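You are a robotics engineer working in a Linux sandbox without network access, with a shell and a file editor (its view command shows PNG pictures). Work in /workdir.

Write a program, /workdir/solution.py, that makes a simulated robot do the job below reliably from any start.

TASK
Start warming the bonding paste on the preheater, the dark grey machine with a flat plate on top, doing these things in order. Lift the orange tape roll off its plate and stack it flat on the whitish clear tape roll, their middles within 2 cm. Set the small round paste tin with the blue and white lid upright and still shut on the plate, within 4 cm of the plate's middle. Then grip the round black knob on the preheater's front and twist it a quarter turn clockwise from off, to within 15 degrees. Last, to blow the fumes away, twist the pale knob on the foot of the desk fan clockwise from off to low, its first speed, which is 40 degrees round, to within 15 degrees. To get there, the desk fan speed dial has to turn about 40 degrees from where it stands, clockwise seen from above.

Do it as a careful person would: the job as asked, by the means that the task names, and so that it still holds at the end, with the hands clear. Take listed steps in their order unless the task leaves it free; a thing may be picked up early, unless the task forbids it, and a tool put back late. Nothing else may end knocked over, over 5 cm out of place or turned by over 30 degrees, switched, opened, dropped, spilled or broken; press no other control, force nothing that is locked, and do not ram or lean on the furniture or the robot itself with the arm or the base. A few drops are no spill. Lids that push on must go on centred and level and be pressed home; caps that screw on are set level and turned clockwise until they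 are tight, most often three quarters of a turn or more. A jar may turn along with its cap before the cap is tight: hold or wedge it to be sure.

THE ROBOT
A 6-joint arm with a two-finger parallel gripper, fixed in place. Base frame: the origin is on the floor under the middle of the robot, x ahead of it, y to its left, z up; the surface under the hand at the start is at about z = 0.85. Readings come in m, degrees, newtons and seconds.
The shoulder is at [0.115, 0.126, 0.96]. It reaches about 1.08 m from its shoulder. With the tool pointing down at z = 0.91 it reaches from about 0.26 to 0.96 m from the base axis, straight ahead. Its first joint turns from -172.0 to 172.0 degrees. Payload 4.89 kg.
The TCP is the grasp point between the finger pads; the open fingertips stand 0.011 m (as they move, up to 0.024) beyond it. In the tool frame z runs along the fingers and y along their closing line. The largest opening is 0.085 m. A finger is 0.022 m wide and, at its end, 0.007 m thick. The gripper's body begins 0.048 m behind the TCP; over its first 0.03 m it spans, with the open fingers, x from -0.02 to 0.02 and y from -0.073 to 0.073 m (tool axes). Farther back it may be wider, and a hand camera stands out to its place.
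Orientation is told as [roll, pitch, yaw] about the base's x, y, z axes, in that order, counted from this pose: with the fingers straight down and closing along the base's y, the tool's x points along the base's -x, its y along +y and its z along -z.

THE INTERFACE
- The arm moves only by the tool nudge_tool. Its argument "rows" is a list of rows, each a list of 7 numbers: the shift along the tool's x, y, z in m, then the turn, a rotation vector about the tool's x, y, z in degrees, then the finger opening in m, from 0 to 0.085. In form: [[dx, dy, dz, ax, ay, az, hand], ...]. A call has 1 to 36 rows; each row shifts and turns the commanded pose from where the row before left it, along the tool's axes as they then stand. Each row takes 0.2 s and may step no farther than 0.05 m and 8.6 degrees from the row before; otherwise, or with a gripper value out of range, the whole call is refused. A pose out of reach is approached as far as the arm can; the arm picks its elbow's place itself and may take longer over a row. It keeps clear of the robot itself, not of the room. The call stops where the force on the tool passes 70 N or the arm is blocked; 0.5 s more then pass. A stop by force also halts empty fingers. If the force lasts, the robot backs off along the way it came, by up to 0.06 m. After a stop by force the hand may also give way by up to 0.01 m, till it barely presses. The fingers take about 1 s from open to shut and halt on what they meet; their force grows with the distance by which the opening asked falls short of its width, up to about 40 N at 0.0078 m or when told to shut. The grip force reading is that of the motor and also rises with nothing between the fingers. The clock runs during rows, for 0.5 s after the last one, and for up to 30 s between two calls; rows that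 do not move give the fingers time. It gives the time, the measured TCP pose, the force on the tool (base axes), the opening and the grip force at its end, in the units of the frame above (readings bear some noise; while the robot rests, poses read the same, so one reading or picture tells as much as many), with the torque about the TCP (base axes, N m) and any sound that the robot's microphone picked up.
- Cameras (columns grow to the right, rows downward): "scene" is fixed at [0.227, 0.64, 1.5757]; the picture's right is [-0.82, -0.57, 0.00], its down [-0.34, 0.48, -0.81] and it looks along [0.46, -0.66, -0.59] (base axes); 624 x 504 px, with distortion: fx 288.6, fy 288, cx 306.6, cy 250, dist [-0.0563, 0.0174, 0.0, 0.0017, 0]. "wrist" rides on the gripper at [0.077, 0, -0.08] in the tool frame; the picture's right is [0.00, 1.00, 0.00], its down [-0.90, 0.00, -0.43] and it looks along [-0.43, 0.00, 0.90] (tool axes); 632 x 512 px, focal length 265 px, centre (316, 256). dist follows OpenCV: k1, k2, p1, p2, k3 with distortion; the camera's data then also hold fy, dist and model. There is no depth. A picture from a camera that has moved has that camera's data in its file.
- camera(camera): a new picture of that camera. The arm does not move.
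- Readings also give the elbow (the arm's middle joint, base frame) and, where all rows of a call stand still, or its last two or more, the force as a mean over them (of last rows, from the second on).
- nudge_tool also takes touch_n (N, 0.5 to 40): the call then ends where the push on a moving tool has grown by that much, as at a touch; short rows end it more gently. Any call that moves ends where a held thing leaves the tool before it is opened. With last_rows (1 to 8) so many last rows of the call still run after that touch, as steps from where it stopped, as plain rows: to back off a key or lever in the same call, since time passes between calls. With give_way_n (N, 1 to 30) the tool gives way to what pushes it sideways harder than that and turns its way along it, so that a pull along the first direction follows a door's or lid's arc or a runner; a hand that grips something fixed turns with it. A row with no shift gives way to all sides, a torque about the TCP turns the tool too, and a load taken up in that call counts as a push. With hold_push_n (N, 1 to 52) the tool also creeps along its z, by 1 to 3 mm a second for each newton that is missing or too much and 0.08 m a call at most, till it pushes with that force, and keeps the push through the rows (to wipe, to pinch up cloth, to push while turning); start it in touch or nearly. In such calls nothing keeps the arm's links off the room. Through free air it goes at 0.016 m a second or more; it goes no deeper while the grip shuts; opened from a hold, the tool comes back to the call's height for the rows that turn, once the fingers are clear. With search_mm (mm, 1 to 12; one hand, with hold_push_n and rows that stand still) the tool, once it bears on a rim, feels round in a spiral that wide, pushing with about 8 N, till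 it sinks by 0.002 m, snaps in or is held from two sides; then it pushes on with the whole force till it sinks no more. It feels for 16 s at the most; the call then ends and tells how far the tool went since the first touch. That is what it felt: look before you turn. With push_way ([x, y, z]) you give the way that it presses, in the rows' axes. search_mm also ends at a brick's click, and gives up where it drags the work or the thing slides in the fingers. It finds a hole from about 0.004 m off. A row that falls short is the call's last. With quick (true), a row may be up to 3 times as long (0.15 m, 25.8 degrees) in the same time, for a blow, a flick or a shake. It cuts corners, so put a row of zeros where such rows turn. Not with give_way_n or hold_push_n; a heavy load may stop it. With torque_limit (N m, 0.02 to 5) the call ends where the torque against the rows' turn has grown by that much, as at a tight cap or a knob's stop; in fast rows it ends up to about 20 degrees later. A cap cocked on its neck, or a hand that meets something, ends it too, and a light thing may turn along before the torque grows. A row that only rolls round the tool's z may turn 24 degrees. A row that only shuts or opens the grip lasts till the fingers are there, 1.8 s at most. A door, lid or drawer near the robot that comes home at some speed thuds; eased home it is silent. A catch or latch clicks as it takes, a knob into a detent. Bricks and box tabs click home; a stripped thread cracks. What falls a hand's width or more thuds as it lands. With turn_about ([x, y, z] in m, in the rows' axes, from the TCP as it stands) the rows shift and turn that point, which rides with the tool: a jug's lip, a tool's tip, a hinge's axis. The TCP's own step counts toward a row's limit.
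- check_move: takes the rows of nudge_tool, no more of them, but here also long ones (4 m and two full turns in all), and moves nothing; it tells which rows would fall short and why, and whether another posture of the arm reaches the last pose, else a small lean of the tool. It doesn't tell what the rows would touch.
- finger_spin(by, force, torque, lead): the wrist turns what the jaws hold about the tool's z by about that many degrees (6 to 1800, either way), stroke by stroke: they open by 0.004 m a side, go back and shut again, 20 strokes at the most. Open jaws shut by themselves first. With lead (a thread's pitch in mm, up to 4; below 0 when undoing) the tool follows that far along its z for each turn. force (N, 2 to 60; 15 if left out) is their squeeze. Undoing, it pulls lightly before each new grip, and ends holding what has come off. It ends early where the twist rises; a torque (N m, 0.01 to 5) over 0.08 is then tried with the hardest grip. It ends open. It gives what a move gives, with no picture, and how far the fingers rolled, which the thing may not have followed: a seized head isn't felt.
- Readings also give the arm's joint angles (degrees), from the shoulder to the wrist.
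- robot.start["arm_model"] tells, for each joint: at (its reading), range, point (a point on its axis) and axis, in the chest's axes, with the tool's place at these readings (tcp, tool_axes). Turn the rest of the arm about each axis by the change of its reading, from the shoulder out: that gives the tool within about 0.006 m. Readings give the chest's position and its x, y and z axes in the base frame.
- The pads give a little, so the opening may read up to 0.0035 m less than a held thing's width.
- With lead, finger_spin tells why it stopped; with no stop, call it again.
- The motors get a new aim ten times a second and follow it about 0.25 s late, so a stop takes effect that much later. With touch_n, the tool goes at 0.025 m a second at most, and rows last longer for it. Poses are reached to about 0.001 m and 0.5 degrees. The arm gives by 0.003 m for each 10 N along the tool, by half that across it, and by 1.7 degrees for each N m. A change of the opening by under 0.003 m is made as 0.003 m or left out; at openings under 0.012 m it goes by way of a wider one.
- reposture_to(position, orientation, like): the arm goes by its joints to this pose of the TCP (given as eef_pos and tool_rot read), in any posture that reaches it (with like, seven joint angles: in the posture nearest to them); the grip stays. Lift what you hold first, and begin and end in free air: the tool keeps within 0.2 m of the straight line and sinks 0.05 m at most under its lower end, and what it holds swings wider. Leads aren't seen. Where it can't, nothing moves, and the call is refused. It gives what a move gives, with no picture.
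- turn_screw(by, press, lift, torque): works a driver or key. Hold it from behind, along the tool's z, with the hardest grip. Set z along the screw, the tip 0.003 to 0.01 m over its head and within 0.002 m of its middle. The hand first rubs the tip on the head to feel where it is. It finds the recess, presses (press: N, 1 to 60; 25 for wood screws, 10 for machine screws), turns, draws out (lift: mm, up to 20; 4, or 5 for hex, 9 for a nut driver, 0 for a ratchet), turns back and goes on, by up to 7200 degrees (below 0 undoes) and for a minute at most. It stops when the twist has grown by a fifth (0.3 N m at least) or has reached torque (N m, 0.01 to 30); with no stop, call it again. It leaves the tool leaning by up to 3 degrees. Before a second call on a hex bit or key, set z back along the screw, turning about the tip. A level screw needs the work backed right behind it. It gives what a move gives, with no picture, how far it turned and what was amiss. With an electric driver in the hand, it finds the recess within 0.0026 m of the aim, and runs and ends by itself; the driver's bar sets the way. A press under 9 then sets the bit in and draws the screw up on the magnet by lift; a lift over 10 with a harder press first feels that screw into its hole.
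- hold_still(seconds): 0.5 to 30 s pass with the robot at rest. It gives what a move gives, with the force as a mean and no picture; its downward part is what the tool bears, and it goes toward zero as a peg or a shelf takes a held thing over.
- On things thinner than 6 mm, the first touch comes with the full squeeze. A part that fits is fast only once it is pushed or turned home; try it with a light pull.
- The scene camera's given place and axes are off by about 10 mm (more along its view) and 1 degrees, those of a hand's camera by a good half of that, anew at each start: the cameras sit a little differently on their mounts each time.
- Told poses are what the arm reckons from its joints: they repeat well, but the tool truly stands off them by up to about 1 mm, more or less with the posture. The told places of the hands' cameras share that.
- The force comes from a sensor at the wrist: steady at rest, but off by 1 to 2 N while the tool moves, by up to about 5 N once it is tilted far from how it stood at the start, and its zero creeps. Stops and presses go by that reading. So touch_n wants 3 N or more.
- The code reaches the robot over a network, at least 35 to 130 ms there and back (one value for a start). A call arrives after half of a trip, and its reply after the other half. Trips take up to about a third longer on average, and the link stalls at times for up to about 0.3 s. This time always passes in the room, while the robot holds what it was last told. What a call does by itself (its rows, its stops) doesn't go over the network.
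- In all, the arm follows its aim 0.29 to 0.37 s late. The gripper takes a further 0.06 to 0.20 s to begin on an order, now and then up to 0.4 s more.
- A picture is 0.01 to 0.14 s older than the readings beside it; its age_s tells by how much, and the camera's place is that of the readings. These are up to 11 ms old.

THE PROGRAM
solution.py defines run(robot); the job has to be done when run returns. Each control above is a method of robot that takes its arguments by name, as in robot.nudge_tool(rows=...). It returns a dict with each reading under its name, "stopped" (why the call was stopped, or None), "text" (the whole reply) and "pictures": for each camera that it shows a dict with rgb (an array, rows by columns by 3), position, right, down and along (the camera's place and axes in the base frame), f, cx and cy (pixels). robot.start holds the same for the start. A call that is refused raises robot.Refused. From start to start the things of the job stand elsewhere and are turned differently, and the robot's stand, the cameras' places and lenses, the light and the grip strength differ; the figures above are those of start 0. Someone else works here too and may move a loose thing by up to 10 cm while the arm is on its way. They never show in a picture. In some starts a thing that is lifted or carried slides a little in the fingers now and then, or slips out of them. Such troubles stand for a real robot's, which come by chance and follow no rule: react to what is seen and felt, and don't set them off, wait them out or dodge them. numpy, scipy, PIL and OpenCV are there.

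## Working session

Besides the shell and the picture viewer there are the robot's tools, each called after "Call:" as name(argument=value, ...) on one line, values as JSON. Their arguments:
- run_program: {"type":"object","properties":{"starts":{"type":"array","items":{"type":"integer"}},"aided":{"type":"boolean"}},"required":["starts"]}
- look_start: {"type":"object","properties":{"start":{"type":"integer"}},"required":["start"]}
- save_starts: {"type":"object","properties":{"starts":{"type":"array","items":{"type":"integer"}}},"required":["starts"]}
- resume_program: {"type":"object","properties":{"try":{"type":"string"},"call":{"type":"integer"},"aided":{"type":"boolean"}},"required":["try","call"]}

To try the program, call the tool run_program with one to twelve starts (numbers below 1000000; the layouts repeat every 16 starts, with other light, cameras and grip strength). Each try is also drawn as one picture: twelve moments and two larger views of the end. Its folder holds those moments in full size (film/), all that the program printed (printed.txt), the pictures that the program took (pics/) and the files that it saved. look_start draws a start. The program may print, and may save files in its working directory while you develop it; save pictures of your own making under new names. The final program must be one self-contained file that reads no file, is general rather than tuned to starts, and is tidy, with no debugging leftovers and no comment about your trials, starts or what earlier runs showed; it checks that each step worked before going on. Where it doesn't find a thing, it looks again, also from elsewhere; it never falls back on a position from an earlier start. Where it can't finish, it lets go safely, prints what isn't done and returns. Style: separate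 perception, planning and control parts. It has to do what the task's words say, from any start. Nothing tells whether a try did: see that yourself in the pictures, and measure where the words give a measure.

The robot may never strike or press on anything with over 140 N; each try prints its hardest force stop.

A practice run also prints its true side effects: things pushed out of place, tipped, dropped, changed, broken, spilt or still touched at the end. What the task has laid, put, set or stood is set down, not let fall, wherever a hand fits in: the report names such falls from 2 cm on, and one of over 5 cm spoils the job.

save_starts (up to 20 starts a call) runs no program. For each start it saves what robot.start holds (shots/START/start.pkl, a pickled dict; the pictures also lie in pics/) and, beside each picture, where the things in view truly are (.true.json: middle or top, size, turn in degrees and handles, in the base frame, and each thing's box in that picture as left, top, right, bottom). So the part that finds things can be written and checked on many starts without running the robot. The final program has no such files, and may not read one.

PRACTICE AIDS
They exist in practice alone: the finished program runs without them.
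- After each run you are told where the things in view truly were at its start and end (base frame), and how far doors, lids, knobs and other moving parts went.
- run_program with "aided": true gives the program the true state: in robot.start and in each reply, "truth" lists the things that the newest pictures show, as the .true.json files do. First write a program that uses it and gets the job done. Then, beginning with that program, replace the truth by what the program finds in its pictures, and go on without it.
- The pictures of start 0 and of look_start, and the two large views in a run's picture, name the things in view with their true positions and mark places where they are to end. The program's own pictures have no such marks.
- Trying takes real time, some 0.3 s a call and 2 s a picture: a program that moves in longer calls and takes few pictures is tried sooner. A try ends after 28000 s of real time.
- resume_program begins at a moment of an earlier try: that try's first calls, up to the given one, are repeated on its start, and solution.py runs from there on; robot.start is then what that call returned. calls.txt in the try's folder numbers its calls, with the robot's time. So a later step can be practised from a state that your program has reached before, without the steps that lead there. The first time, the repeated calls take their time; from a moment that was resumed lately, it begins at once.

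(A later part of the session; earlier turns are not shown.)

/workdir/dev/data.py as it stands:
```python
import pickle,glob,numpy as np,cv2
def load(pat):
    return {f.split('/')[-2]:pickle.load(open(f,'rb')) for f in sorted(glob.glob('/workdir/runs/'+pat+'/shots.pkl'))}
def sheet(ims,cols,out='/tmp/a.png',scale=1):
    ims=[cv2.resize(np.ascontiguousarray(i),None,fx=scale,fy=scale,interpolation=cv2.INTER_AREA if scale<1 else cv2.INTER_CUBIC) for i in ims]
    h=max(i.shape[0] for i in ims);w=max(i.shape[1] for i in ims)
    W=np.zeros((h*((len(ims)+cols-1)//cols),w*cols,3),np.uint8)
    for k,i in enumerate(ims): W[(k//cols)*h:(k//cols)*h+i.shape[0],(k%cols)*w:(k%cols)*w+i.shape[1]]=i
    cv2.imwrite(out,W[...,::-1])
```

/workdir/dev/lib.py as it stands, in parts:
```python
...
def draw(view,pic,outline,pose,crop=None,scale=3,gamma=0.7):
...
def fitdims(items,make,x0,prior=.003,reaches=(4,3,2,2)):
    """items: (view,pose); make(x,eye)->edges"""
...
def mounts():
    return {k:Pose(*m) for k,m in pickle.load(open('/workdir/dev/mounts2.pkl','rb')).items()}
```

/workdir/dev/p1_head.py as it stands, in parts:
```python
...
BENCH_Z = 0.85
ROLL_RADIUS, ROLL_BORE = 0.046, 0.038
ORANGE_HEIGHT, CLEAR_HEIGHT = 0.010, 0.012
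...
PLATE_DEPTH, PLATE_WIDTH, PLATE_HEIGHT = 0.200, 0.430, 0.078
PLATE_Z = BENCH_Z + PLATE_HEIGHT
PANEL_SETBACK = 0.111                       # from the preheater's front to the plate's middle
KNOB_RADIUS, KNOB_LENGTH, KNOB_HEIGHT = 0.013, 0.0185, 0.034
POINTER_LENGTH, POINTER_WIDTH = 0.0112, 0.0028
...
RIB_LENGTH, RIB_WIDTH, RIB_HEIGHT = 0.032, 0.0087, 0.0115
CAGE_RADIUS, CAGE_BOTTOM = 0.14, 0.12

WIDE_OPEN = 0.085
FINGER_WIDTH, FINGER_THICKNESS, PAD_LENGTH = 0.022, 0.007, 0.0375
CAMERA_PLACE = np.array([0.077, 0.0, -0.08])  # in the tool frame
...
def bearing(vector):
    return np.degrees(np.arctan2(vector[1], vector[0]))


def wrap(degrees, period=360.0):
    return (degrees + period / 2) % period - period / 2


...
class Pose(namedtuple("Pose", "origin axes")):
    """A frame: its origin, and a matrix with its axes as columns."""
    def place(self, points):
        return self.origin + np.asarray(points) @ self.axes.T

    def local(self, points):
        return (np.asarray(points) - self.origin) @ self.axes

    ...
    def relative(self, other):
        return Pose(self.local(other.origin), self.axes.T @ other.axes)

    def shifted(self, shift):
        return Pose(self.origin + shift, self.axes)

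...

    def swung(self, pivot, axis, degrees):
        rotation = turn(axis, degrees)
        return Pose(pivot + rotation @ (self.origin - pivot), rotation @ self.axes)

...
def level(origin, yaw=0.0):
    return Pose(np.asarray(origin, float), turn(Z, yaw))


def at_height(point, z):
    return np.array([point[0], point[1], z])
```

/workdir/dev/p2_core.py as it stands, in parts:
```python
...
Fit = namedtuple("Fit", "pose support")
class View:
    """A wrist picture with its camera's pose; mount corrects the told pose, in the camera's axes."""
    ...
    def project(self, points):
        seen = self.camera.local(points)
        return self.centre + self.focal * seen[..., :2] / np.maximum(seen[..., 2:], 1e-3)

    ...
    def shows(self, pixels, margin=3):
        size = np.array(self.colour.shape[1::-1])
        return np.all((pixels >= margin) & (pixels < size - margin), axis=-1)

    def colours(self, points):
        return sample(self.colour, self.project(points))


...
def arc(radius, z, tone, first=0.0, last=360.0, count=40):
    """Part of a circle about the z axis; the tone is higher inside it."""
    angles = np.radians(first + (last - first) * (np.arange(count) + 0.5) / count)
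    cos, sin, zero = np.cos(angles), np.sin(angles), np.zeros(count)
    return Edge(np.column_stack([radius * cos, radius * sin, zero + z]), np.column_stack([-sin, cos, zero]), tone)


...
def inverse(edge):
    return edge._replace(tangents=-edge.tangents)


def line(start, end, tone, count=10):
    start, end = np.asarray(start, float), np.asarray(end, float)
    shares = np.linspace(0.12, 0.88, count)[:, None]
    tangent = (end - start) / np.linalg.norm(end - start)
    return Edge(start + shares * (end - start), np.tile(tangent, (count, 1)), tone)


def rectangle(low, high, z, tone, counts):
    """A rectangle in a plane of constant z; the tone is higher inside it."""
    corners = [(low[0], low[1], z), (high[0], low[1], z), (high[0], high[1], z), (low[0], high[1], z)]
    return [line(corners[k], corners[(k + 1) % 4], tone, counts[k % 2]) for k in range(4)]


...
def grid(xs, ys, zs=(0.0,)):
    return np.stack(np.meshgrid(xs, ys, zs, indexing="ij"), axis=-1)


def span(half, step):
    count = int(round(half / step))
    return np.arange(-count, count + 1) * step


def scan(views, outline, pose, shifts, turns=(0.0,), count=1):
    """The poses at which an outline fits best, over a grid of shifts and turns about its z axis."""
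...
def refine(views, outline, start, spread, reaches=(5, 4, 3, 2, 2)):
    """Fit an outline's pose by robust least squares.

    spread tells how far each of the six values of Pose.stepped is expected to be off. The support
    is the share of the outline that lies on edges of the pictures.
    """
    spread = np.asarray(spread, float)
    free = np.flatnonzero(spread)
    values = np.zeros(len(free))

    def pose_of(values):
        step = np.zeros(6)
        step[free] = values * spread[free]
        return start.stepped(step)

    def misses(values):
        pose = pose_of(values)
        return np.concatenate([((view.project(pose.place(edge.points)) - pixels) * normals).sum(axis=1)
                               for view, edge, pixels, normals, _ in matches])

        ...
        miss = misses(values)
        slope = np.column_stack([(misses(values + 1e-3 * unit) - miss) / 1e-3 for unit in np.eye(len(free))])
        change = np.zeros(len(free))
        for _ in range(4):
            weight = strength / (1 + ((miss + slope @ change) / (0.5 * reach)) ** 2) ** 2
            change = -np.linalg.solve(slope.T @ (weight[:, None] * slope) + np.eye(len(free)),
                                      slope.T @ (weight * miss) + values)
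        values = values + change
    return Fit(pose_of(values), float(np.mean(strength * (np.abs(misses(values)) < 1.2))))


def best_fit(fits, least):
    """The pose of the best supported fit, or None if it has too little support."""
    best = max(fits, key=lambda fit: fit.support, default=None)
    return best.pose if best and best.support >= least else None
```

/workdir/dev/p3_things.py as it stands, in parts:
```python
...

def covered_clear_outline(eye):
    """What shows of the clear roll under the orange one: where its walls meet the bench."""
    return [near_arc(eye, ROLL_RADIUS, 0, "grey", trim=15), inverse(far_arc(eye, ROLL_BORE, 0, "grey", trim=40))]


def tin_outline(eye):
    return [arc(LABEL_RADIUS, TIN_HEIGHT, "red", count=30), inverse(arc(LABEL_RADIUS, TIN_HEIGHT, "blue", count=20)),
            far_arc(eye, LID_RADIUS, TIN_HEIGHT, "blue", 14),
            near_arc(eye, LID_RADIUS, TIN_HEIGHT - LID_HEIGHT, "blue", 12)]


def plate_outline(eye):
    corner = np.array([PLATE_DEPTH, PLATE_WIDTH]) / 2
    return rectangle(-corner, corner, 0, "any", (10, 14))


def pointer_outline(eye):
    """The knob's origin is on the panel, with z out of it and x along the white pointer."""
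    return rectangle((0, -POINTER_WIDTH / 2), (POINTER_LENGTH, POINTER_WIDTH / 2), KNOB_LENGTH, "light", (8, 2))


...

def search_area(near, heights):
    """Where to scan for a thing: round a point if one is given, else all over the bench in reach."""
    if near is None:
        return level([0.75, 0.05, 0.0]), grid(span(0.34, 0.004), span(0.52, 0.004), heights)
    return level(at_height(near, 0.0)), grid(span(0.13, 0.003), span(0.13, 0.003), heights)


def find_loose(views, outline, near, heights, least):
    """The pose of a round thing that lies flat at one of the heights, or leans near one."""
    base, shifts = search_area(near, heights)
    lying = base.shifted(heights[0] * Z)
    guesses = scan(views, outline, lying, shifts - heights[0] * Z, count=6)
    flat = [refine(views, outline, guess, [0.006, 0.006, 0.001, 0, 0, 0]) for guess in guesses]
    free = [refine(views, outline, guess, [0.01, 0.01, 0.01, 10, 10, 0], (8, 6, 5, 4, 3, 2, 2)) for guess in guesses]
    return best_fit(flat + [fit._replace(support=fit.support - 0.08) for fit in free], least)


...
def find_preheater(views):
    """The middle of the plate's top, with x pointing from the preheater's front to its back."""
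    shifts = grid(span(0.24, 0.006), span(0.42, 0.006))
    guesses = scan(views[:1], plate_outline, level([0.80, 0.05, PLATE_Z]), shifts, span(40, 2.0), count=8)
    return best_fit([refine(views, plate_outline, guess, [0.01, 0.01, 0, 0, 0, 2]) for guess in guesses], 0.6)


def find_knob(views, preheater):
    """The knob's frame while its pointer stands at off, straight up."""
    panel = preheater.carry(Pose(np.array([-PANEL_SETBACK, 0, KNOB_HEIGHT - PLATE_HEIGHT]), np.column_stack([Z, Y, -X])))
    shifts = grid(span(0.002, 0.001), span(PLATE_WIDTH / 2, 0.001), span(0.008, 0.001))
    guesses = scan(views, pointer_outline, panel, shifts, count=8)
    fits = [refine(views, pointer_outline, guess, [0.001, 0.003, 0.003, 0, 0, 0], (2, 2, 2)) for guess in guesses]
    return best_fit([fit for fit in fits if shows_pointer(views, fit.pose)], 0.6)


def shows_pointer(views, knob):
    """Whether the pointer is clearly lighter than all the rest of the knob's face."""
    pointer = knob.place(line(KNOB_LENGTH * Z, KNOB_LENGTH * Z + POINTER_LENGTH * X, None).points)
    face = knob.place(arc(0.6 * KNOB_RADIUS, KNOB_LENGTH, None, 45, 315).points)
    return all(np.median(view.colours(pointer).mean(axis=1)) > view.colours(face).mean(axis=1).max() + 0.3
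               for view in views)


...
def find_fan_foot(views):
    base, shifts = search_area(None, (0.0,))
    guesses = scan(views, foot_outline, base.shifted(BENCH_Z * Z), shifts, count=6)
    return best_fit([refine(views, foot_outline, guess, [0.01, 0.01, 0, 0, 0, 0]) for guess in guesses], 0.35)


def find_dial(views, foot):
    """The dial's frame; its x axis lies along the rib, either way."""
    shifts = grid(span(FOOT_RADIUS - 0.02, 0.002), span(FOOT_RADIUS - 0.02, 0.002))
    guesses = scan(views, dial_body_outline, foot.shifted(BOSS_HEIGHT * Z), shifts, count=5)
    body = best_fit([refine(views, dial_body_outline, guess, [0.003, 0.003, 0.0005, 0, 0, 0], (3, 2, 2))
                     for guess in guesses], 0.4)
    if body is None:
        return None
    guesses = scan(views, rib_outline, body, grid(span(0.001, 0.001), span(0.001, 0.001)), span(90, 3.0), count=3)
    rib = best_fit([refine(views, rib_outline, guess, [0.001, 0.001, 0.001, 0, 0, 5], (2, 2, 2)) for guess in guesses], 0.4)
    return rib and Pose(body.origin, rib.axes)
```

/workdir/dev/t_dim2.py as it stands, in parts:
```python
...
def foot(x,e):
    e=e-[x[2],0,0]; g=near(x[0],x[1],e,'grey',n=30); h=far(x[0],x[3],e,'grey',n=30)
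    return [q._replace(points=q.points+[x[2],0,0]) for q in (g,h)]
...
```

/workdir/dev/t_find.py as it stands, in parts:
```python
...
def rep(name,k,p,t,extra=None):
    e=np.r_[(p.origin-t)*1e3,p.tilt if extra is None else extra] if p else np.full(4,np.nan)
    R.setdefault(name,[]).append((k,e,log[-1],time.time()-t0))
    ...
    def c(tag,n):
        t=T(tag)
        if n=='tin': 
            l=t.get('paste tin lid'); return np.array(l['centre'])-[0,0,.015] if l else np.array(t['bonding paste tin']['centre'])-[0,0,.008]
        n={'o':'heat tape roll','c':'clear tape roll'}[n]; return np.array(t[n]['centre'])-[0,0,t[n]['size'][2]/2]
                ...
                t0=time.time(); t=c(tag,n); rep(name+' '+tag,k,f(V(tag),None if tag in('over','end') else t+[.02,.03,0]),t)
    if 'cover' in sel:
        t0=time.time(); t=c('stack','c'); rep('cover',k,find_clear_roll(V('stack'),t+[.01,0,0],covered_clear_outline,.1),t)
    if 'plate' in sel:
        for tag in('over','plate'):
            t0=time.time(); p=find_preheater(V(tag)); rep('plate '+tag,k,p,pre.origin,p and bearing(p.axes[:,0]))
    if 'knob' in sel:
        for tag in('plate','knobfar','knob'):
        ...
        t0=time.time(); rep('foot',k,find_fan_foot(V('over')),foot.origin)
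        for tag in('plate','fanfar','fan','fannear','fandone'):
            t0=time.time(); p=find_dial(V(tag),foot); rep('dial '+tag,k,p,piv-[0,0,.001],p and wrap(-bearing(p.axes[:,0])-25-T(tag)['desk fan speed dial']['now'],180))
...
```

```bash
cd /workdir/dev && cat > /tmp/v.py <<'E'
from lib import *
D=load('004_*'); MM=mounts()
ims=[]
for k in('004_start13','004_start7','004_start3'):
  for tag in('over','plate'):
    s=[s for s in D[k] if s['tag']==tag][-1]
    v=View(s['pic'],MM[k]); p=find_preheater([v])
    ims.append(draw(v,s['pic'],plate_outline,p,(300,200),1))
sheet(ims,2)
E
PYTHONPATH=. python3 /tmp/v.py
```

```text
Traceback (most recent call last):
  File "/tmp/v.py", line 1, in <module>
    from lib import *
  File "/workdir/dev/lib.py", line 3, in <module>
    exec(compile(src,'joined','exec'))
    ~~~~^^^^^^^^^^^^^^^^^^^^^^^^^^^^^^
  File "joined", line 9, in <module>
    im=cv2.copyMakeBorder(im,400,400,400,400,cv2.BORDER_CONSTANT)
    ^^^^^^
ModuleNotFoundError: No module named 'cv2'
```

View /tmp/a.png

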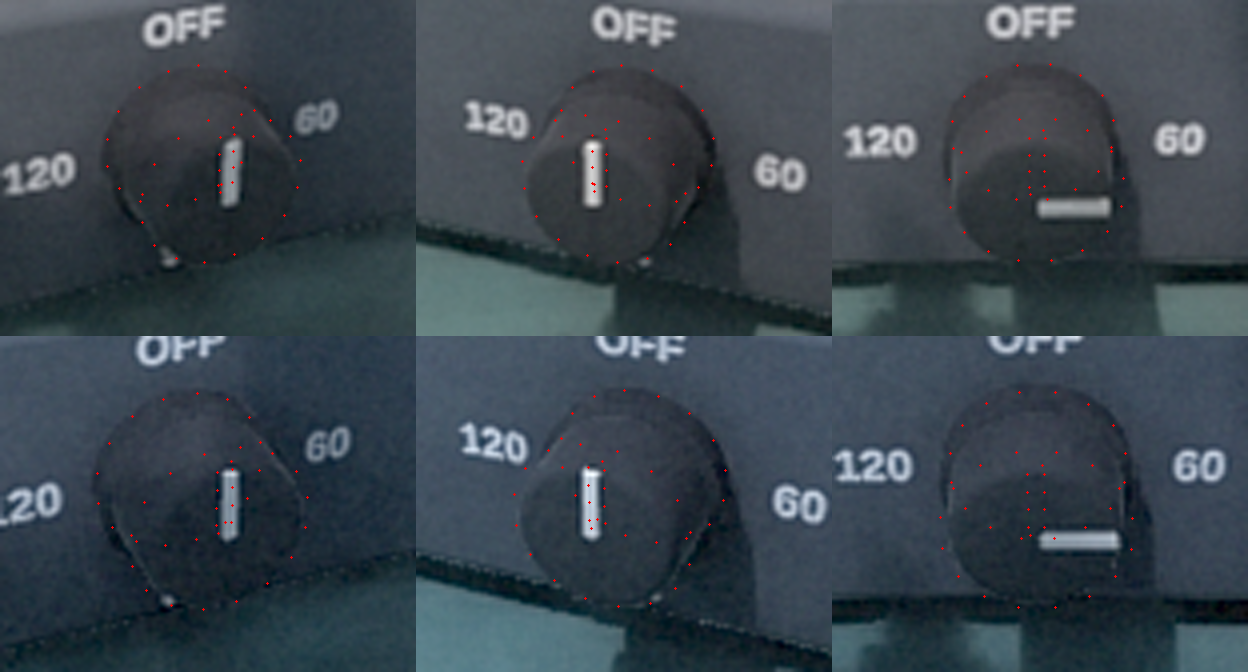

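```bash
cd /workdir/dev && cp /tmp/v.py v.py && python3 v.py
```

```text
(no output)
```

View /tmp/a.png

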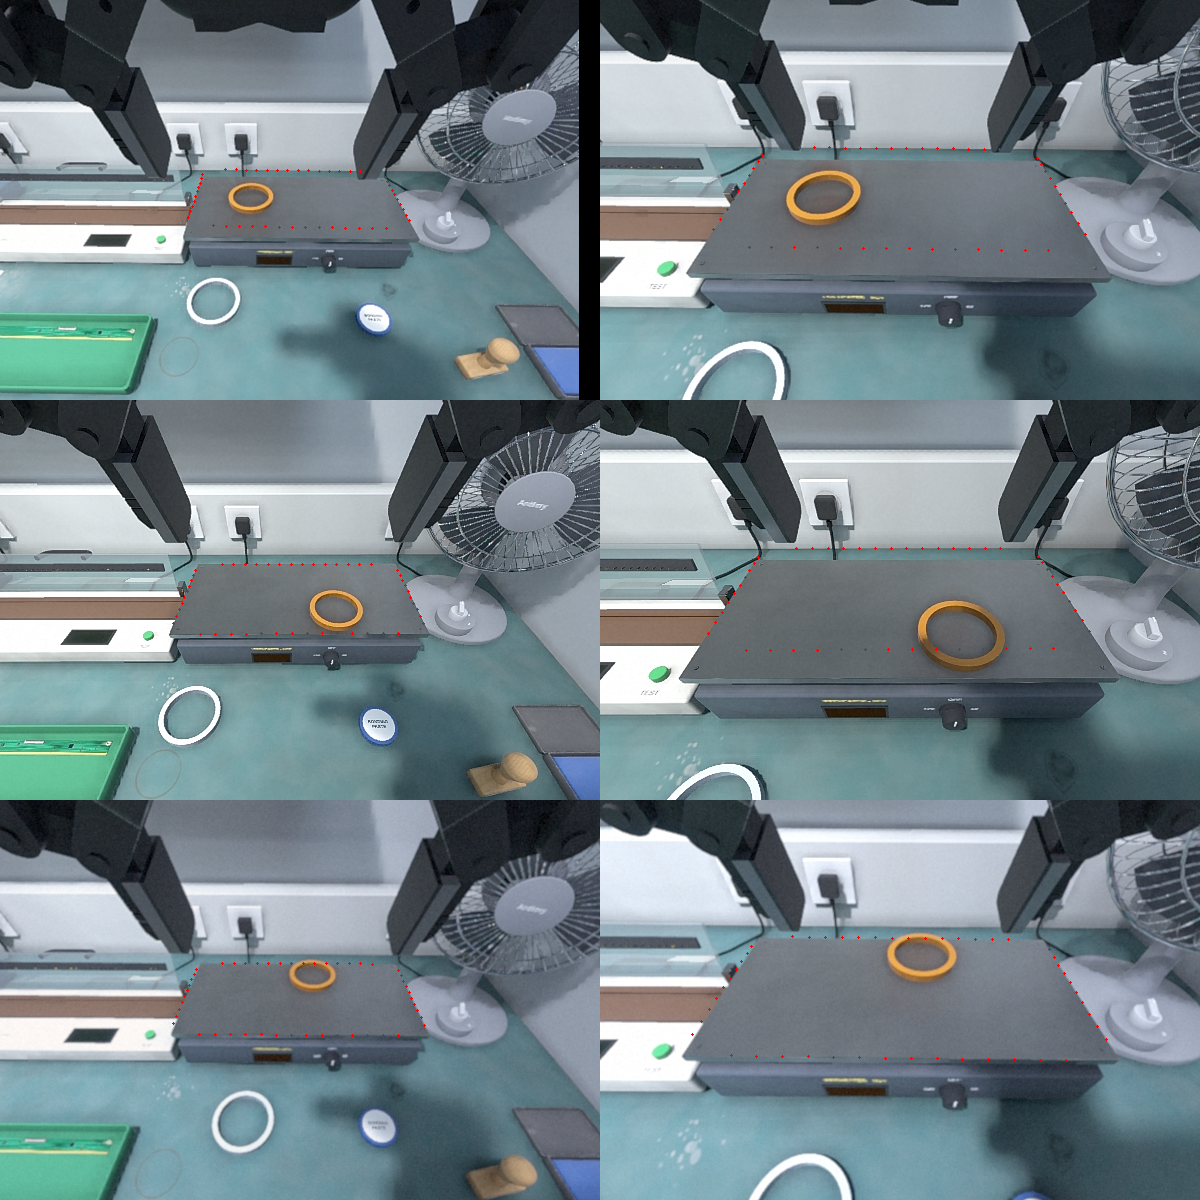

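```bash
cd /workdir/dev && cat > v.py <<'E'
from lib import *
D=load('004_*'); MM=mounts()
items=[];ims=[]
for k,S in D.items():
    pre=level(S[0]['truth'].get('preheater plate',S[1]['truth']['preheater plate'])['top'])
    for s in S:
        if s['tag'] in('plate','over','tinplaced','knobfar'): items.append((View(s['pic'],MM[k]),pre))
print(S[2]['truth']['preheater plate'],[t for n,t in S[2]['truth'].items() if n=='preheater'])
def make(x,eye,tb='grey'):
    f,b,w,zb,wb=x
    return [line((f,w,0),(f,-w,0),'light',14), line((b,-w,0),(b,w,0),'grey',14), line((f,-w,0),(b,-w,0),'any'), line((b,w,0),(f,w,0),'any'),
      line((-.111,wb,zb),(-.111,-wb,zb),'grey',14), inverse(line((-.111,wb,zb),(-.111,-wb,zb),'light',14)),
      line((-.111,-wb,zb),(-.111,-wb,-.03),'any',4),line((-.111,wb,-.03),(-.111,wb,zb),'any',4)]
print(fitdims(items,make,[-.1,.1,.215,-.074,.205],prior=.01))
for k in('004_start13','004_start7','004_start3'):
    s=[s for s in D[k] if s['tag']=='plate'][0]
    v=View(s['pic'],MM[k]); pre=level(s['truth']['preheater plate']['top'])
    ims.append(draw(v,s['pic'],lambda e:make([-.1,.1,.215,-.074,.205],e),pre,(230,100),3))
sheet(ims,1,scale=.8)
E
python3 v.py
```

```text
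{'name': 'preheater plate', 'top': [0.88, 0.155, 0.928], 'size': [0.43, 0.2], 'yaw': -90.0} [{'name': 'preheater', 'centre': [0.877, 0.155, 0.889], 'size': [0.43, 0.216, 0.078], 'yaw': -90.0, 'tilt': 0, 'foot_top_z': [0.85, 0.928]}]
(array([-0.1009,  0.0991,  0.2143, -0.0693,  0.202 ]), array([0.66, 0.77, 0.86, 0.97, 0.74, 0.72, 0.91, 0.87], dtype=float32), 0.6)
```

View /tmp/a.png

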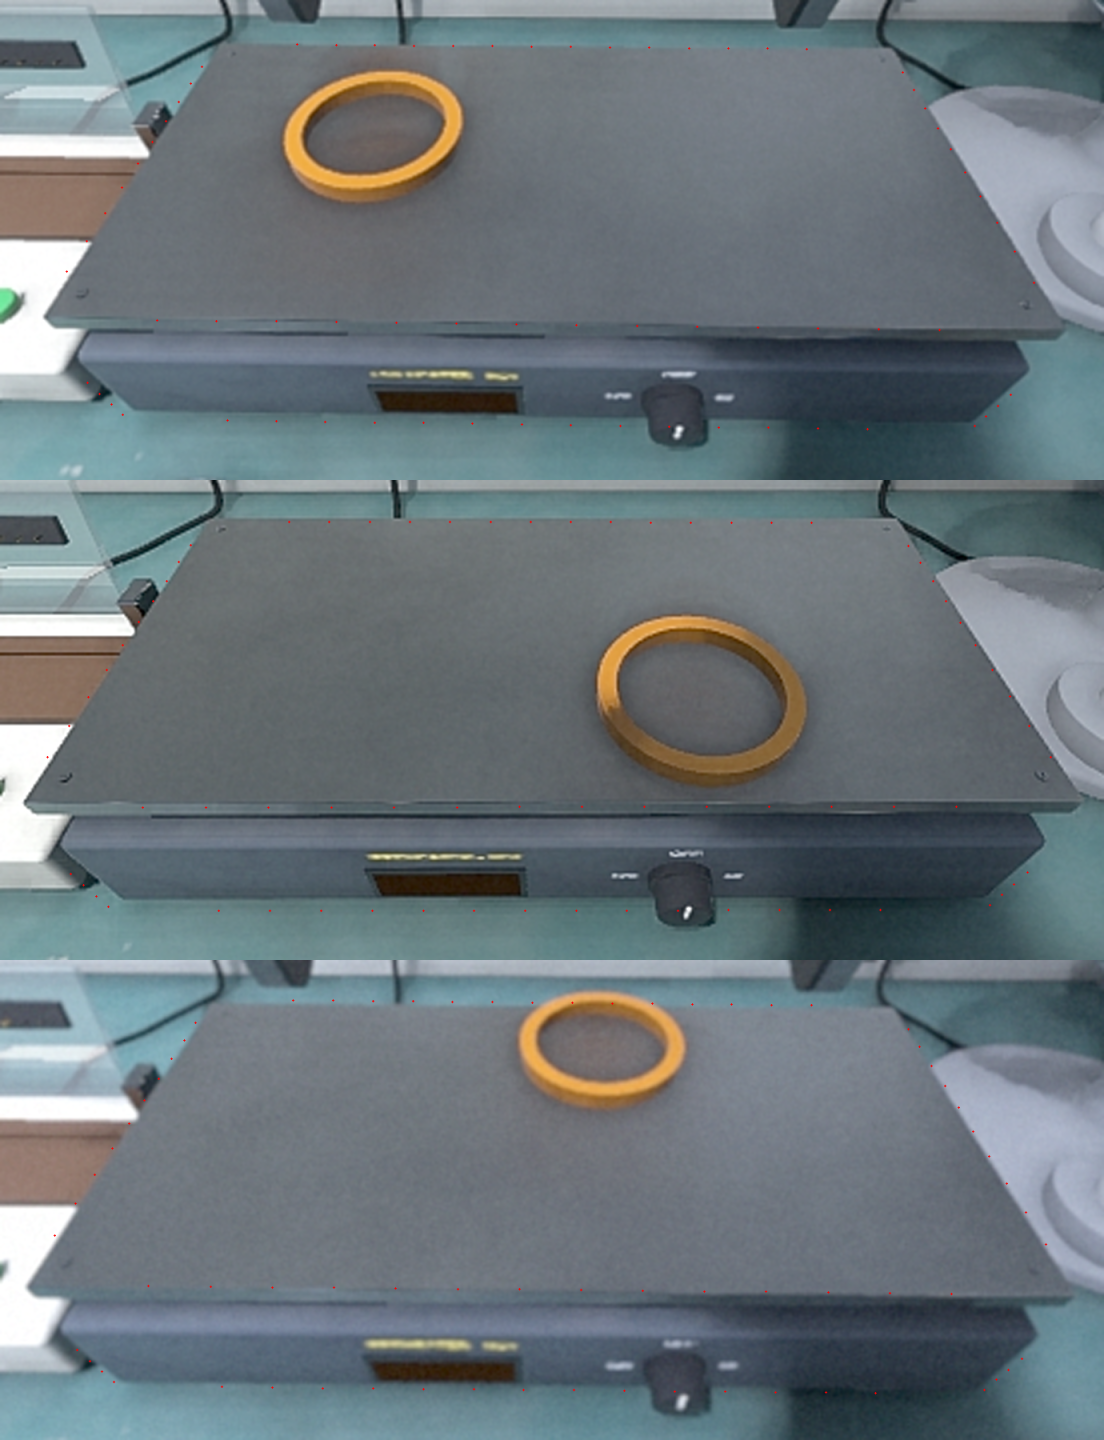

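```bash
cd /workdir/dev && python3 - <<'E'
import re
s=open('p1_head.py').read()
s=s.replace('''PANEL_SETBACK = 0.111                       # from the preheater's front to the plate's middle
''','''PLATE_THICKNESS = 0.006
PANEL_SETBACK = 0.111                       # from the preheater's front to the plate's middle
PANEL_WIDTH, PANEL_BOTTOM = 0.404, 0.010
''')
s=s.replace("CAGE_RADIUS, CAGE_BOTTOM = 0.14, 0.12","CAGE_RADIUS, CAGE_DEPTH = 0.14, 0.11\nCAGE_PLACE = np.array([0.045, 0.0, 0.225])  # the middle of the fan's cage, behind and above the dial")
s=s.replace("FINGER_WIDTH, FINGER_THICKNESS, PAD_LENGTH = 0.022, 0.007, 0.0375","FINGER_WIDTH, FINGER_THICKNESS = 0.022, 0.007\nTOOL_DOWN = np.diag([-1.0, 1.0, -1.0])")
s=s.replace('''    def shifted(self, shift):''','''    def inverted(self):
        return Pose(self.local(np.zeros(3)), self.axes.T)

    def shifted(self, shift):''')
s=s.replace('''    def swung(self''','''    def step_to(self, other):
        step = self.relative(other)
        return np.concatenate([step.origin, Rotation.from_matrix(step.axes).as_rotvec(degrees=True)])

    def swung(self''')
open('p1_head.py','w').write(s)

s=open('p2_core.py').read()
s=s.replace('''    is the share of the outline that lies on edges of the pictures.''','''    is the share of the outline in view that lies on edges of the pictures.''')
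s=s.replace('''    return Fit(pose_of(values), float(np.mean(strength * (np.abs(misses(values)) < 1.2))))''',
'''    in_view = sum(view.shows(pixels).sum() for view, _, pixels, _, _ in matches)
    on_edges = strength[np.abs(misses(values)) < 1.2].sum()
    return Fit(pose_of(values), float(on_edges / max(in_view, 0.6 * len(strength))))''')
open('p2_core.py','w').write(s)

s=open('p3_things.py').read()
a=s.index('def covered_clear_outline'); b=s.index('def tin_outline')
s=s[:a]+s[b:]
a=s.index('def plate_outline'); b=s.index('def pointer_outline')
s=s[:a]+'''def preheater_outline(eye):
    """The preheater's origin is the middle of its plate's top, with x from its front to its back."""
    corner = np.array([PLATE_DEPTH, PLATE_WIDTH]) / 2
    right, back, left, _ = rectangle(-corner, corner, 0, "any", (10, 14))
    front = rectangle(-corner, corner, -PLATE_THICKNESS, "light", (10, 8))[3]
    low_left, low_right = (np.array([-PANEL_SETBACK, y, PANEL_BOTTOM - PLATE_HEIGHT])
                           for y in (PANEL_WIDTH / 2, -PANEL_WIDTH / 2))
    return [right, back._replace(tone="grey"), left, front, line(low_left, low_right, "any", 14),
            line(low_left, low_left + 0.04 * Z, "any", 3), line(low_right, low_right + 0.04 * Z, "any", 3)]


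'''+s[b:]
a=s.index('def find_loose'); b=s.index('def find_knob')
s=s[:a]+'''def fit_round(views, outline, guesses, height_spread, least):
    """Fit a round thing as the guesses lie, unless it fits clearly better when it leans."""
    parallel = [refine(views, outline, guess, [0.006, 0.006, height_spread, 0, 0, 0]) for guess in guesses]
    leaning = [refine(views, outline, guess, [0.01, 0.01, 0.01, 10, 10, 0], (8, 6, 5, 4, 3, 2, 2)) for guess in guesses]
    return best_fit(parallel + [fit._replace(support=fit.support - 0.08) for fit in leaning], least)


def find_lying(views, outline, near, heights, least):
    """The pose of a round thing that lies flat at one of the heights, or leans near one."""
    base, shifts = search_area(near, np.array(heights) - BENCH_Z)
    return fit_round(views, outline, scan(views, outline, base, shifts, count=5), 0.001, least)


def find_held(view, outline, expected):
    """The pose of a thing between the fingers, which may have slid from where it is expected."""
    shifts = grid(span(0.012, 0.002), span(0.012, 0.002), span(0.012, 0.002))
    return fit_round([view], outline, [expected, *scan([view], outline, expected, shifts, count=2)], 0.004, 0.35)


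def find_orange_roll(views, near=None):
    return find_lying(views, orange_outline, near, (BENCH_Z, BENCH_Z + CLEAR_HEIGHT, PLATE_Z), 0.45)


def find_tin(views, near=None):
    return find_lying(views, tin_outline, near, (BENCH_Z, PLATE_Z), 0.6)


def find_clear_roll(views, near=None):
    guesses = scan(views, clear_outline, *search_area(near), count=6)
    fits = [refine(views, clear_outline, guess, [0.006, 0.006, 0, 0, 0, 0], (3, 2, 2)) for guess in guesses]
    return best_fit([fit for fit in fits if has_whitish_top(views, fit.pose)], 0.45)


def has_whitish_top(views, roll):
    """Whether the roll's top is lighter in all three colours than what shows through its bore."""
    top = roll.place(arc((ROLL_RADIUS + ROLL_BORE) / 2, CLEAR_HEIGHT, None).points)
    bore = roll.place(arc(ROLL_BORE / 2, CLEAR_HEIGHT, None).points)
    return any((np.median(view.colours(top), axis=0) - np.median(view.colours(bore), axis=0)).min() > 0.1
               for view in views)


def find_preheater(views):
    shifts = grid(span(0.21, 0.006), span(0.36, 0.006))
    guesses = scan(views[:1], preheater_outline, level([0.82, 0.05, PLATE_Z]), shifts, span(30, 2.5), count=6)
    return best_fit([refine(views, preheater_outline, guess, [0.01, 0.01, 0, 0, 0, 2]) for guess in guesses], 0.5)


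'''+s[b:]
s=s.replace('''def search_area(near, heights):
    """Where to scan for a thing: round a point if one is given, else all over the bench in reach."""
    if near is None:
        return level([0.75, 0.05, 0.0]), grid(span(0.34, 0.004), span(0.52, 0.004), heights)
    return level(at_height(near, 0.0)), grid(span(0.13, 0.003), span(0.13, 0.003), heights)''',
'''def search_area(near, heights=(0.0,)):
    """Where to scan for a thing: round a point if one is given, else all over the bench in reach."""
    if near is None:
        return level([0.77, 0.05, BENCH_Z]), grid(span(0.30, 0.004), span(0.52, 0.004), heights)
    return level(at_height(near, BENCH_Z)), grid(span(0.13, 0.003), span(0.13, 0.003), heights)''')
s=s.replace('''    base, shifts = search_area(None, (0.0,))
    guesses = scan(views, foot_outline, base.shifted(BENCH_Z * Z), shifts, count=6)''','''    guesses = scan(views, foot_outline, *search_area(None), count=6)''')
s=s.replace("shows_pointer(views, fit.pose)], 0.6)","shows_pointer(views, fit.pose)], 0.4)")
s=s.replace('''    """The dial's frame; its x axis lies along the rib, either way."""''','''    """The dial's frame; its x axis lies along the rib, the way that leads to the foot's middle."""''')
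s=s.replace('''    return rib and Pose(body.origin, rib.axes)
''','''    if rib is None:
        return None
    inward = bearing(foot.origin - body.origin)
    return level(body.origin, inward + wrap(bearing(rib.axes[:, 0]) - inward, 180))


def clutter(views, points):
    """For points on the bench: 0 where some view shows its bare top, up to 1 where none does."""
    around = points.reshape(-1, 3).mean(axis=0) + grid(span(0.14, 0.01), span(0.14, 0.01)).reshape(-1, 3)
    least = np.ones(points.shape[:-1])
    for view in views:
        seen = view.shows(view.project(around))
        if seen.mean() > 0.5:
            change = view.colours(points) - np.median(view.colours(around[seen]), axis=0)
            hue = np.linalg.norm(change - change.mean(axis=-1, keepdims=True), axis=-1)
            share = np.clip((hue - 0.07) / 0.1, 0, 1)
            least = np.where(view.shows(view.project(points)), np.minimum(least, share), least)
    return least


''')
open('p3_things.py','w').write(s)

s=open('t_find.py').read()
a=s.index("    if 'cover' in sel:"); b=s.index("    if 'plate' in sel:")
s=s[:a]+'''    if 'cover' in sel:
        t0=time.time(); t=c('stack','c'); rep('cover',k,find_clear_roll(V('stack'),t+[.01,0,0]),t)
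    if 'held' in sel:
        for tag,n,o in [('ringheld','o',orange_outline),('ringcarry','o',orange_outline),('ringlow','o',orange_outline),('tinheld','tin',tin_outline),('tincarry','tin',tin_outline)]:
            t0=time.time(); t=c(tag,n); rep('held '+tag,k,find_held(V(tag)[0],o,level(t+[.004,-.003,.005])),t)
'''+s[b:]
s=s.replace("for tag in('plate','fanfar','fan','fannear','fandone')","for tag in('over','fanfar','fan','fandone')")
open('t_find.py','w').write(s)
E
(for s in clear,cover,held,fan plate,knob; do python3 t_find.py '004_*' $s > /tmp/g_$s.txt 2>&1 & done; wait; cat /tmp/g_*.txt)
```

```text
clear over       mean [ 0.  -1.2  0.   0. ] max [3.6 2.5 0.  0. ] sup 0.86 2nd 0.35 t 1.2 
clear ringcarry  mean [-0.4 -0.3  0.   0. ] max [1.1 1.2 0.  0. ] sup 0.53 2nd 0.41 t 0.1 
clear ringlow    mean [-0.4 -0.2  0.   0. ] max [0.7 0.5 0.  0. ] sup 0.17 2nd 0.32 t 0.1 [('004_start1', array([nan, nan, nan, nan]), (0.17, 0)), ('004_start11', array([nan, nan, nan, nan]), (0.26, 0.25)), ('004_start2', array([nan, nan, nan, nan]), (0.28, 0.27)), ('004_start5', array([nan, nan, nan, nan]), (0.25, 0)), ('004_start6', array([nan, nan, nan, nan]), (0.39, 0)), ('004_start7', array([nan, nan, nan, nan]), (0.36, 0.32))]
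cover            mean [ 0.1 -1.5  0.   0. ] max [0.1 1.5 0.  0. ] sup 0 2nd 0.34 t 0.1 [('004_start1', array([nan, nan, nan, nan]), (0.35, 0.28)), ('004_start11', array([nan, nan, nan, nan]), (0.19, 0.17)), ('004_start2', array([nan, nan, nan, nan]), (0.22, 0)), ('004_start3', array([nan, nan, nan, nan]), (0.34, 0.34)), ('004_start5', array([nan, nan, nan, nan]), (0.28, 0)), ('004_start6', array([nan, nan, nan, nan]), (None, 0)), ('004_start7', array([nan, nan, nan, nan]), (0.2, 0.16))]
held ringheld    mean [-0.9 -0.1  0.8  0.8] max [2.2 1.9 2.8 3.8] sup 0.49 2nd 0.37 t 0.1 
held ringcarry   mean [-0.1  0.3  0.2  0.3] max [0.6 2.  1.5 1.3] sup 0.22 2nd 0.28 t 0.1 [('004_start13', array([nan, nan, nan, nan]), (0.22, 0.21))]
held ringlow     mean [-0.2  0.4  0.5  0.8] max [0.8 2.1 1.9 3.6] sup 0.17 2nd 0.32 t 0.1 [('004_start13', array([nan, nan, nan, nan]), (0.17, 0.12))]
held tinheld     mean [0.1 0.1 0.6 0. ] max [1.3 1.6 1.1 0. ] sup 0.79 2nd 0.25 t 0.1 
held tincarry    mean [-0.   0.1  0.5  0. ] max [0.6 2.2 1.3 0. ] sup 0.75 2nd 0.3 t 0.1 
foot             mean [ 0.7 -1.8  0.   0. ] max [3.3 4.1 0.  0. ] sup 0.66 2nd 0.34 t 0.9 [('004_start6', array([ 6.7, -5.1,  0. ,  0. ]), (0.73, 0.32)), ('004_start7', array([ 7.5, -2.8,  0. ,  0. ]), (0.66, 0.31))]
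dial over        mean [-0.1 -1.6  0.1 -0.1] max [4.6 4.  0.3 1. ] sup 0.81 2nd 0 t 0.3 [('004_start7', array([ 5.4, -2.6,  0.4,  1.4]), (0.93, 0))]
dial fanfar      mean [ 0.4 -0.3 -0.   0.3] max [3.3 2.1 0.1 0.9] sup 0.79 2nd 0 t 0.2 
dial fan         mean [ 0.2 -0.2  0.3  0.2] max [1.7 2.2 1.  0.7] sup 0.88 2nd 0 t 0.3 
dial fandone     mean [ 0.2 -0.2  0.3 -0.7] max [1.7 2.1 1.  1.2] sup 0.88 2nd 0 t 0.3 
plate over       mean [-1.  -1.8 -0.   0.2] max [3.8 3.  0.  0.7] sup 0.7 2nd 0.66 t 2.2 
plate plate      mean [ 0.8 -0.2 -0.  -0. ] max [3.4 2.6 0.  0.2] sup 0.57 2nd 0.62 t 2.2 
knob plate       mean [ 0.9 -1.2 -1.   0. ] max [2.7 2.1 2.  0. ] sup 0.55 2nd 0 t 0.2 
knob knobfar     mean [-0.7 -0.4  1.3  0. ] max [3.4 1.5 2.1 0. ] sup 0.6 2nd 0.65 t 0.1 
knob knob        mean [ 0.  -0.2  0.3  0. ] max [0.9 1.5 1.2 0. ] sup 1.0 2nd 0 t 0.3 
knob read        mean [0.  0.  0.  0.2] max [0.  0.  0.  2.5] sup 0.6 2nd 0 t 0.4 
```

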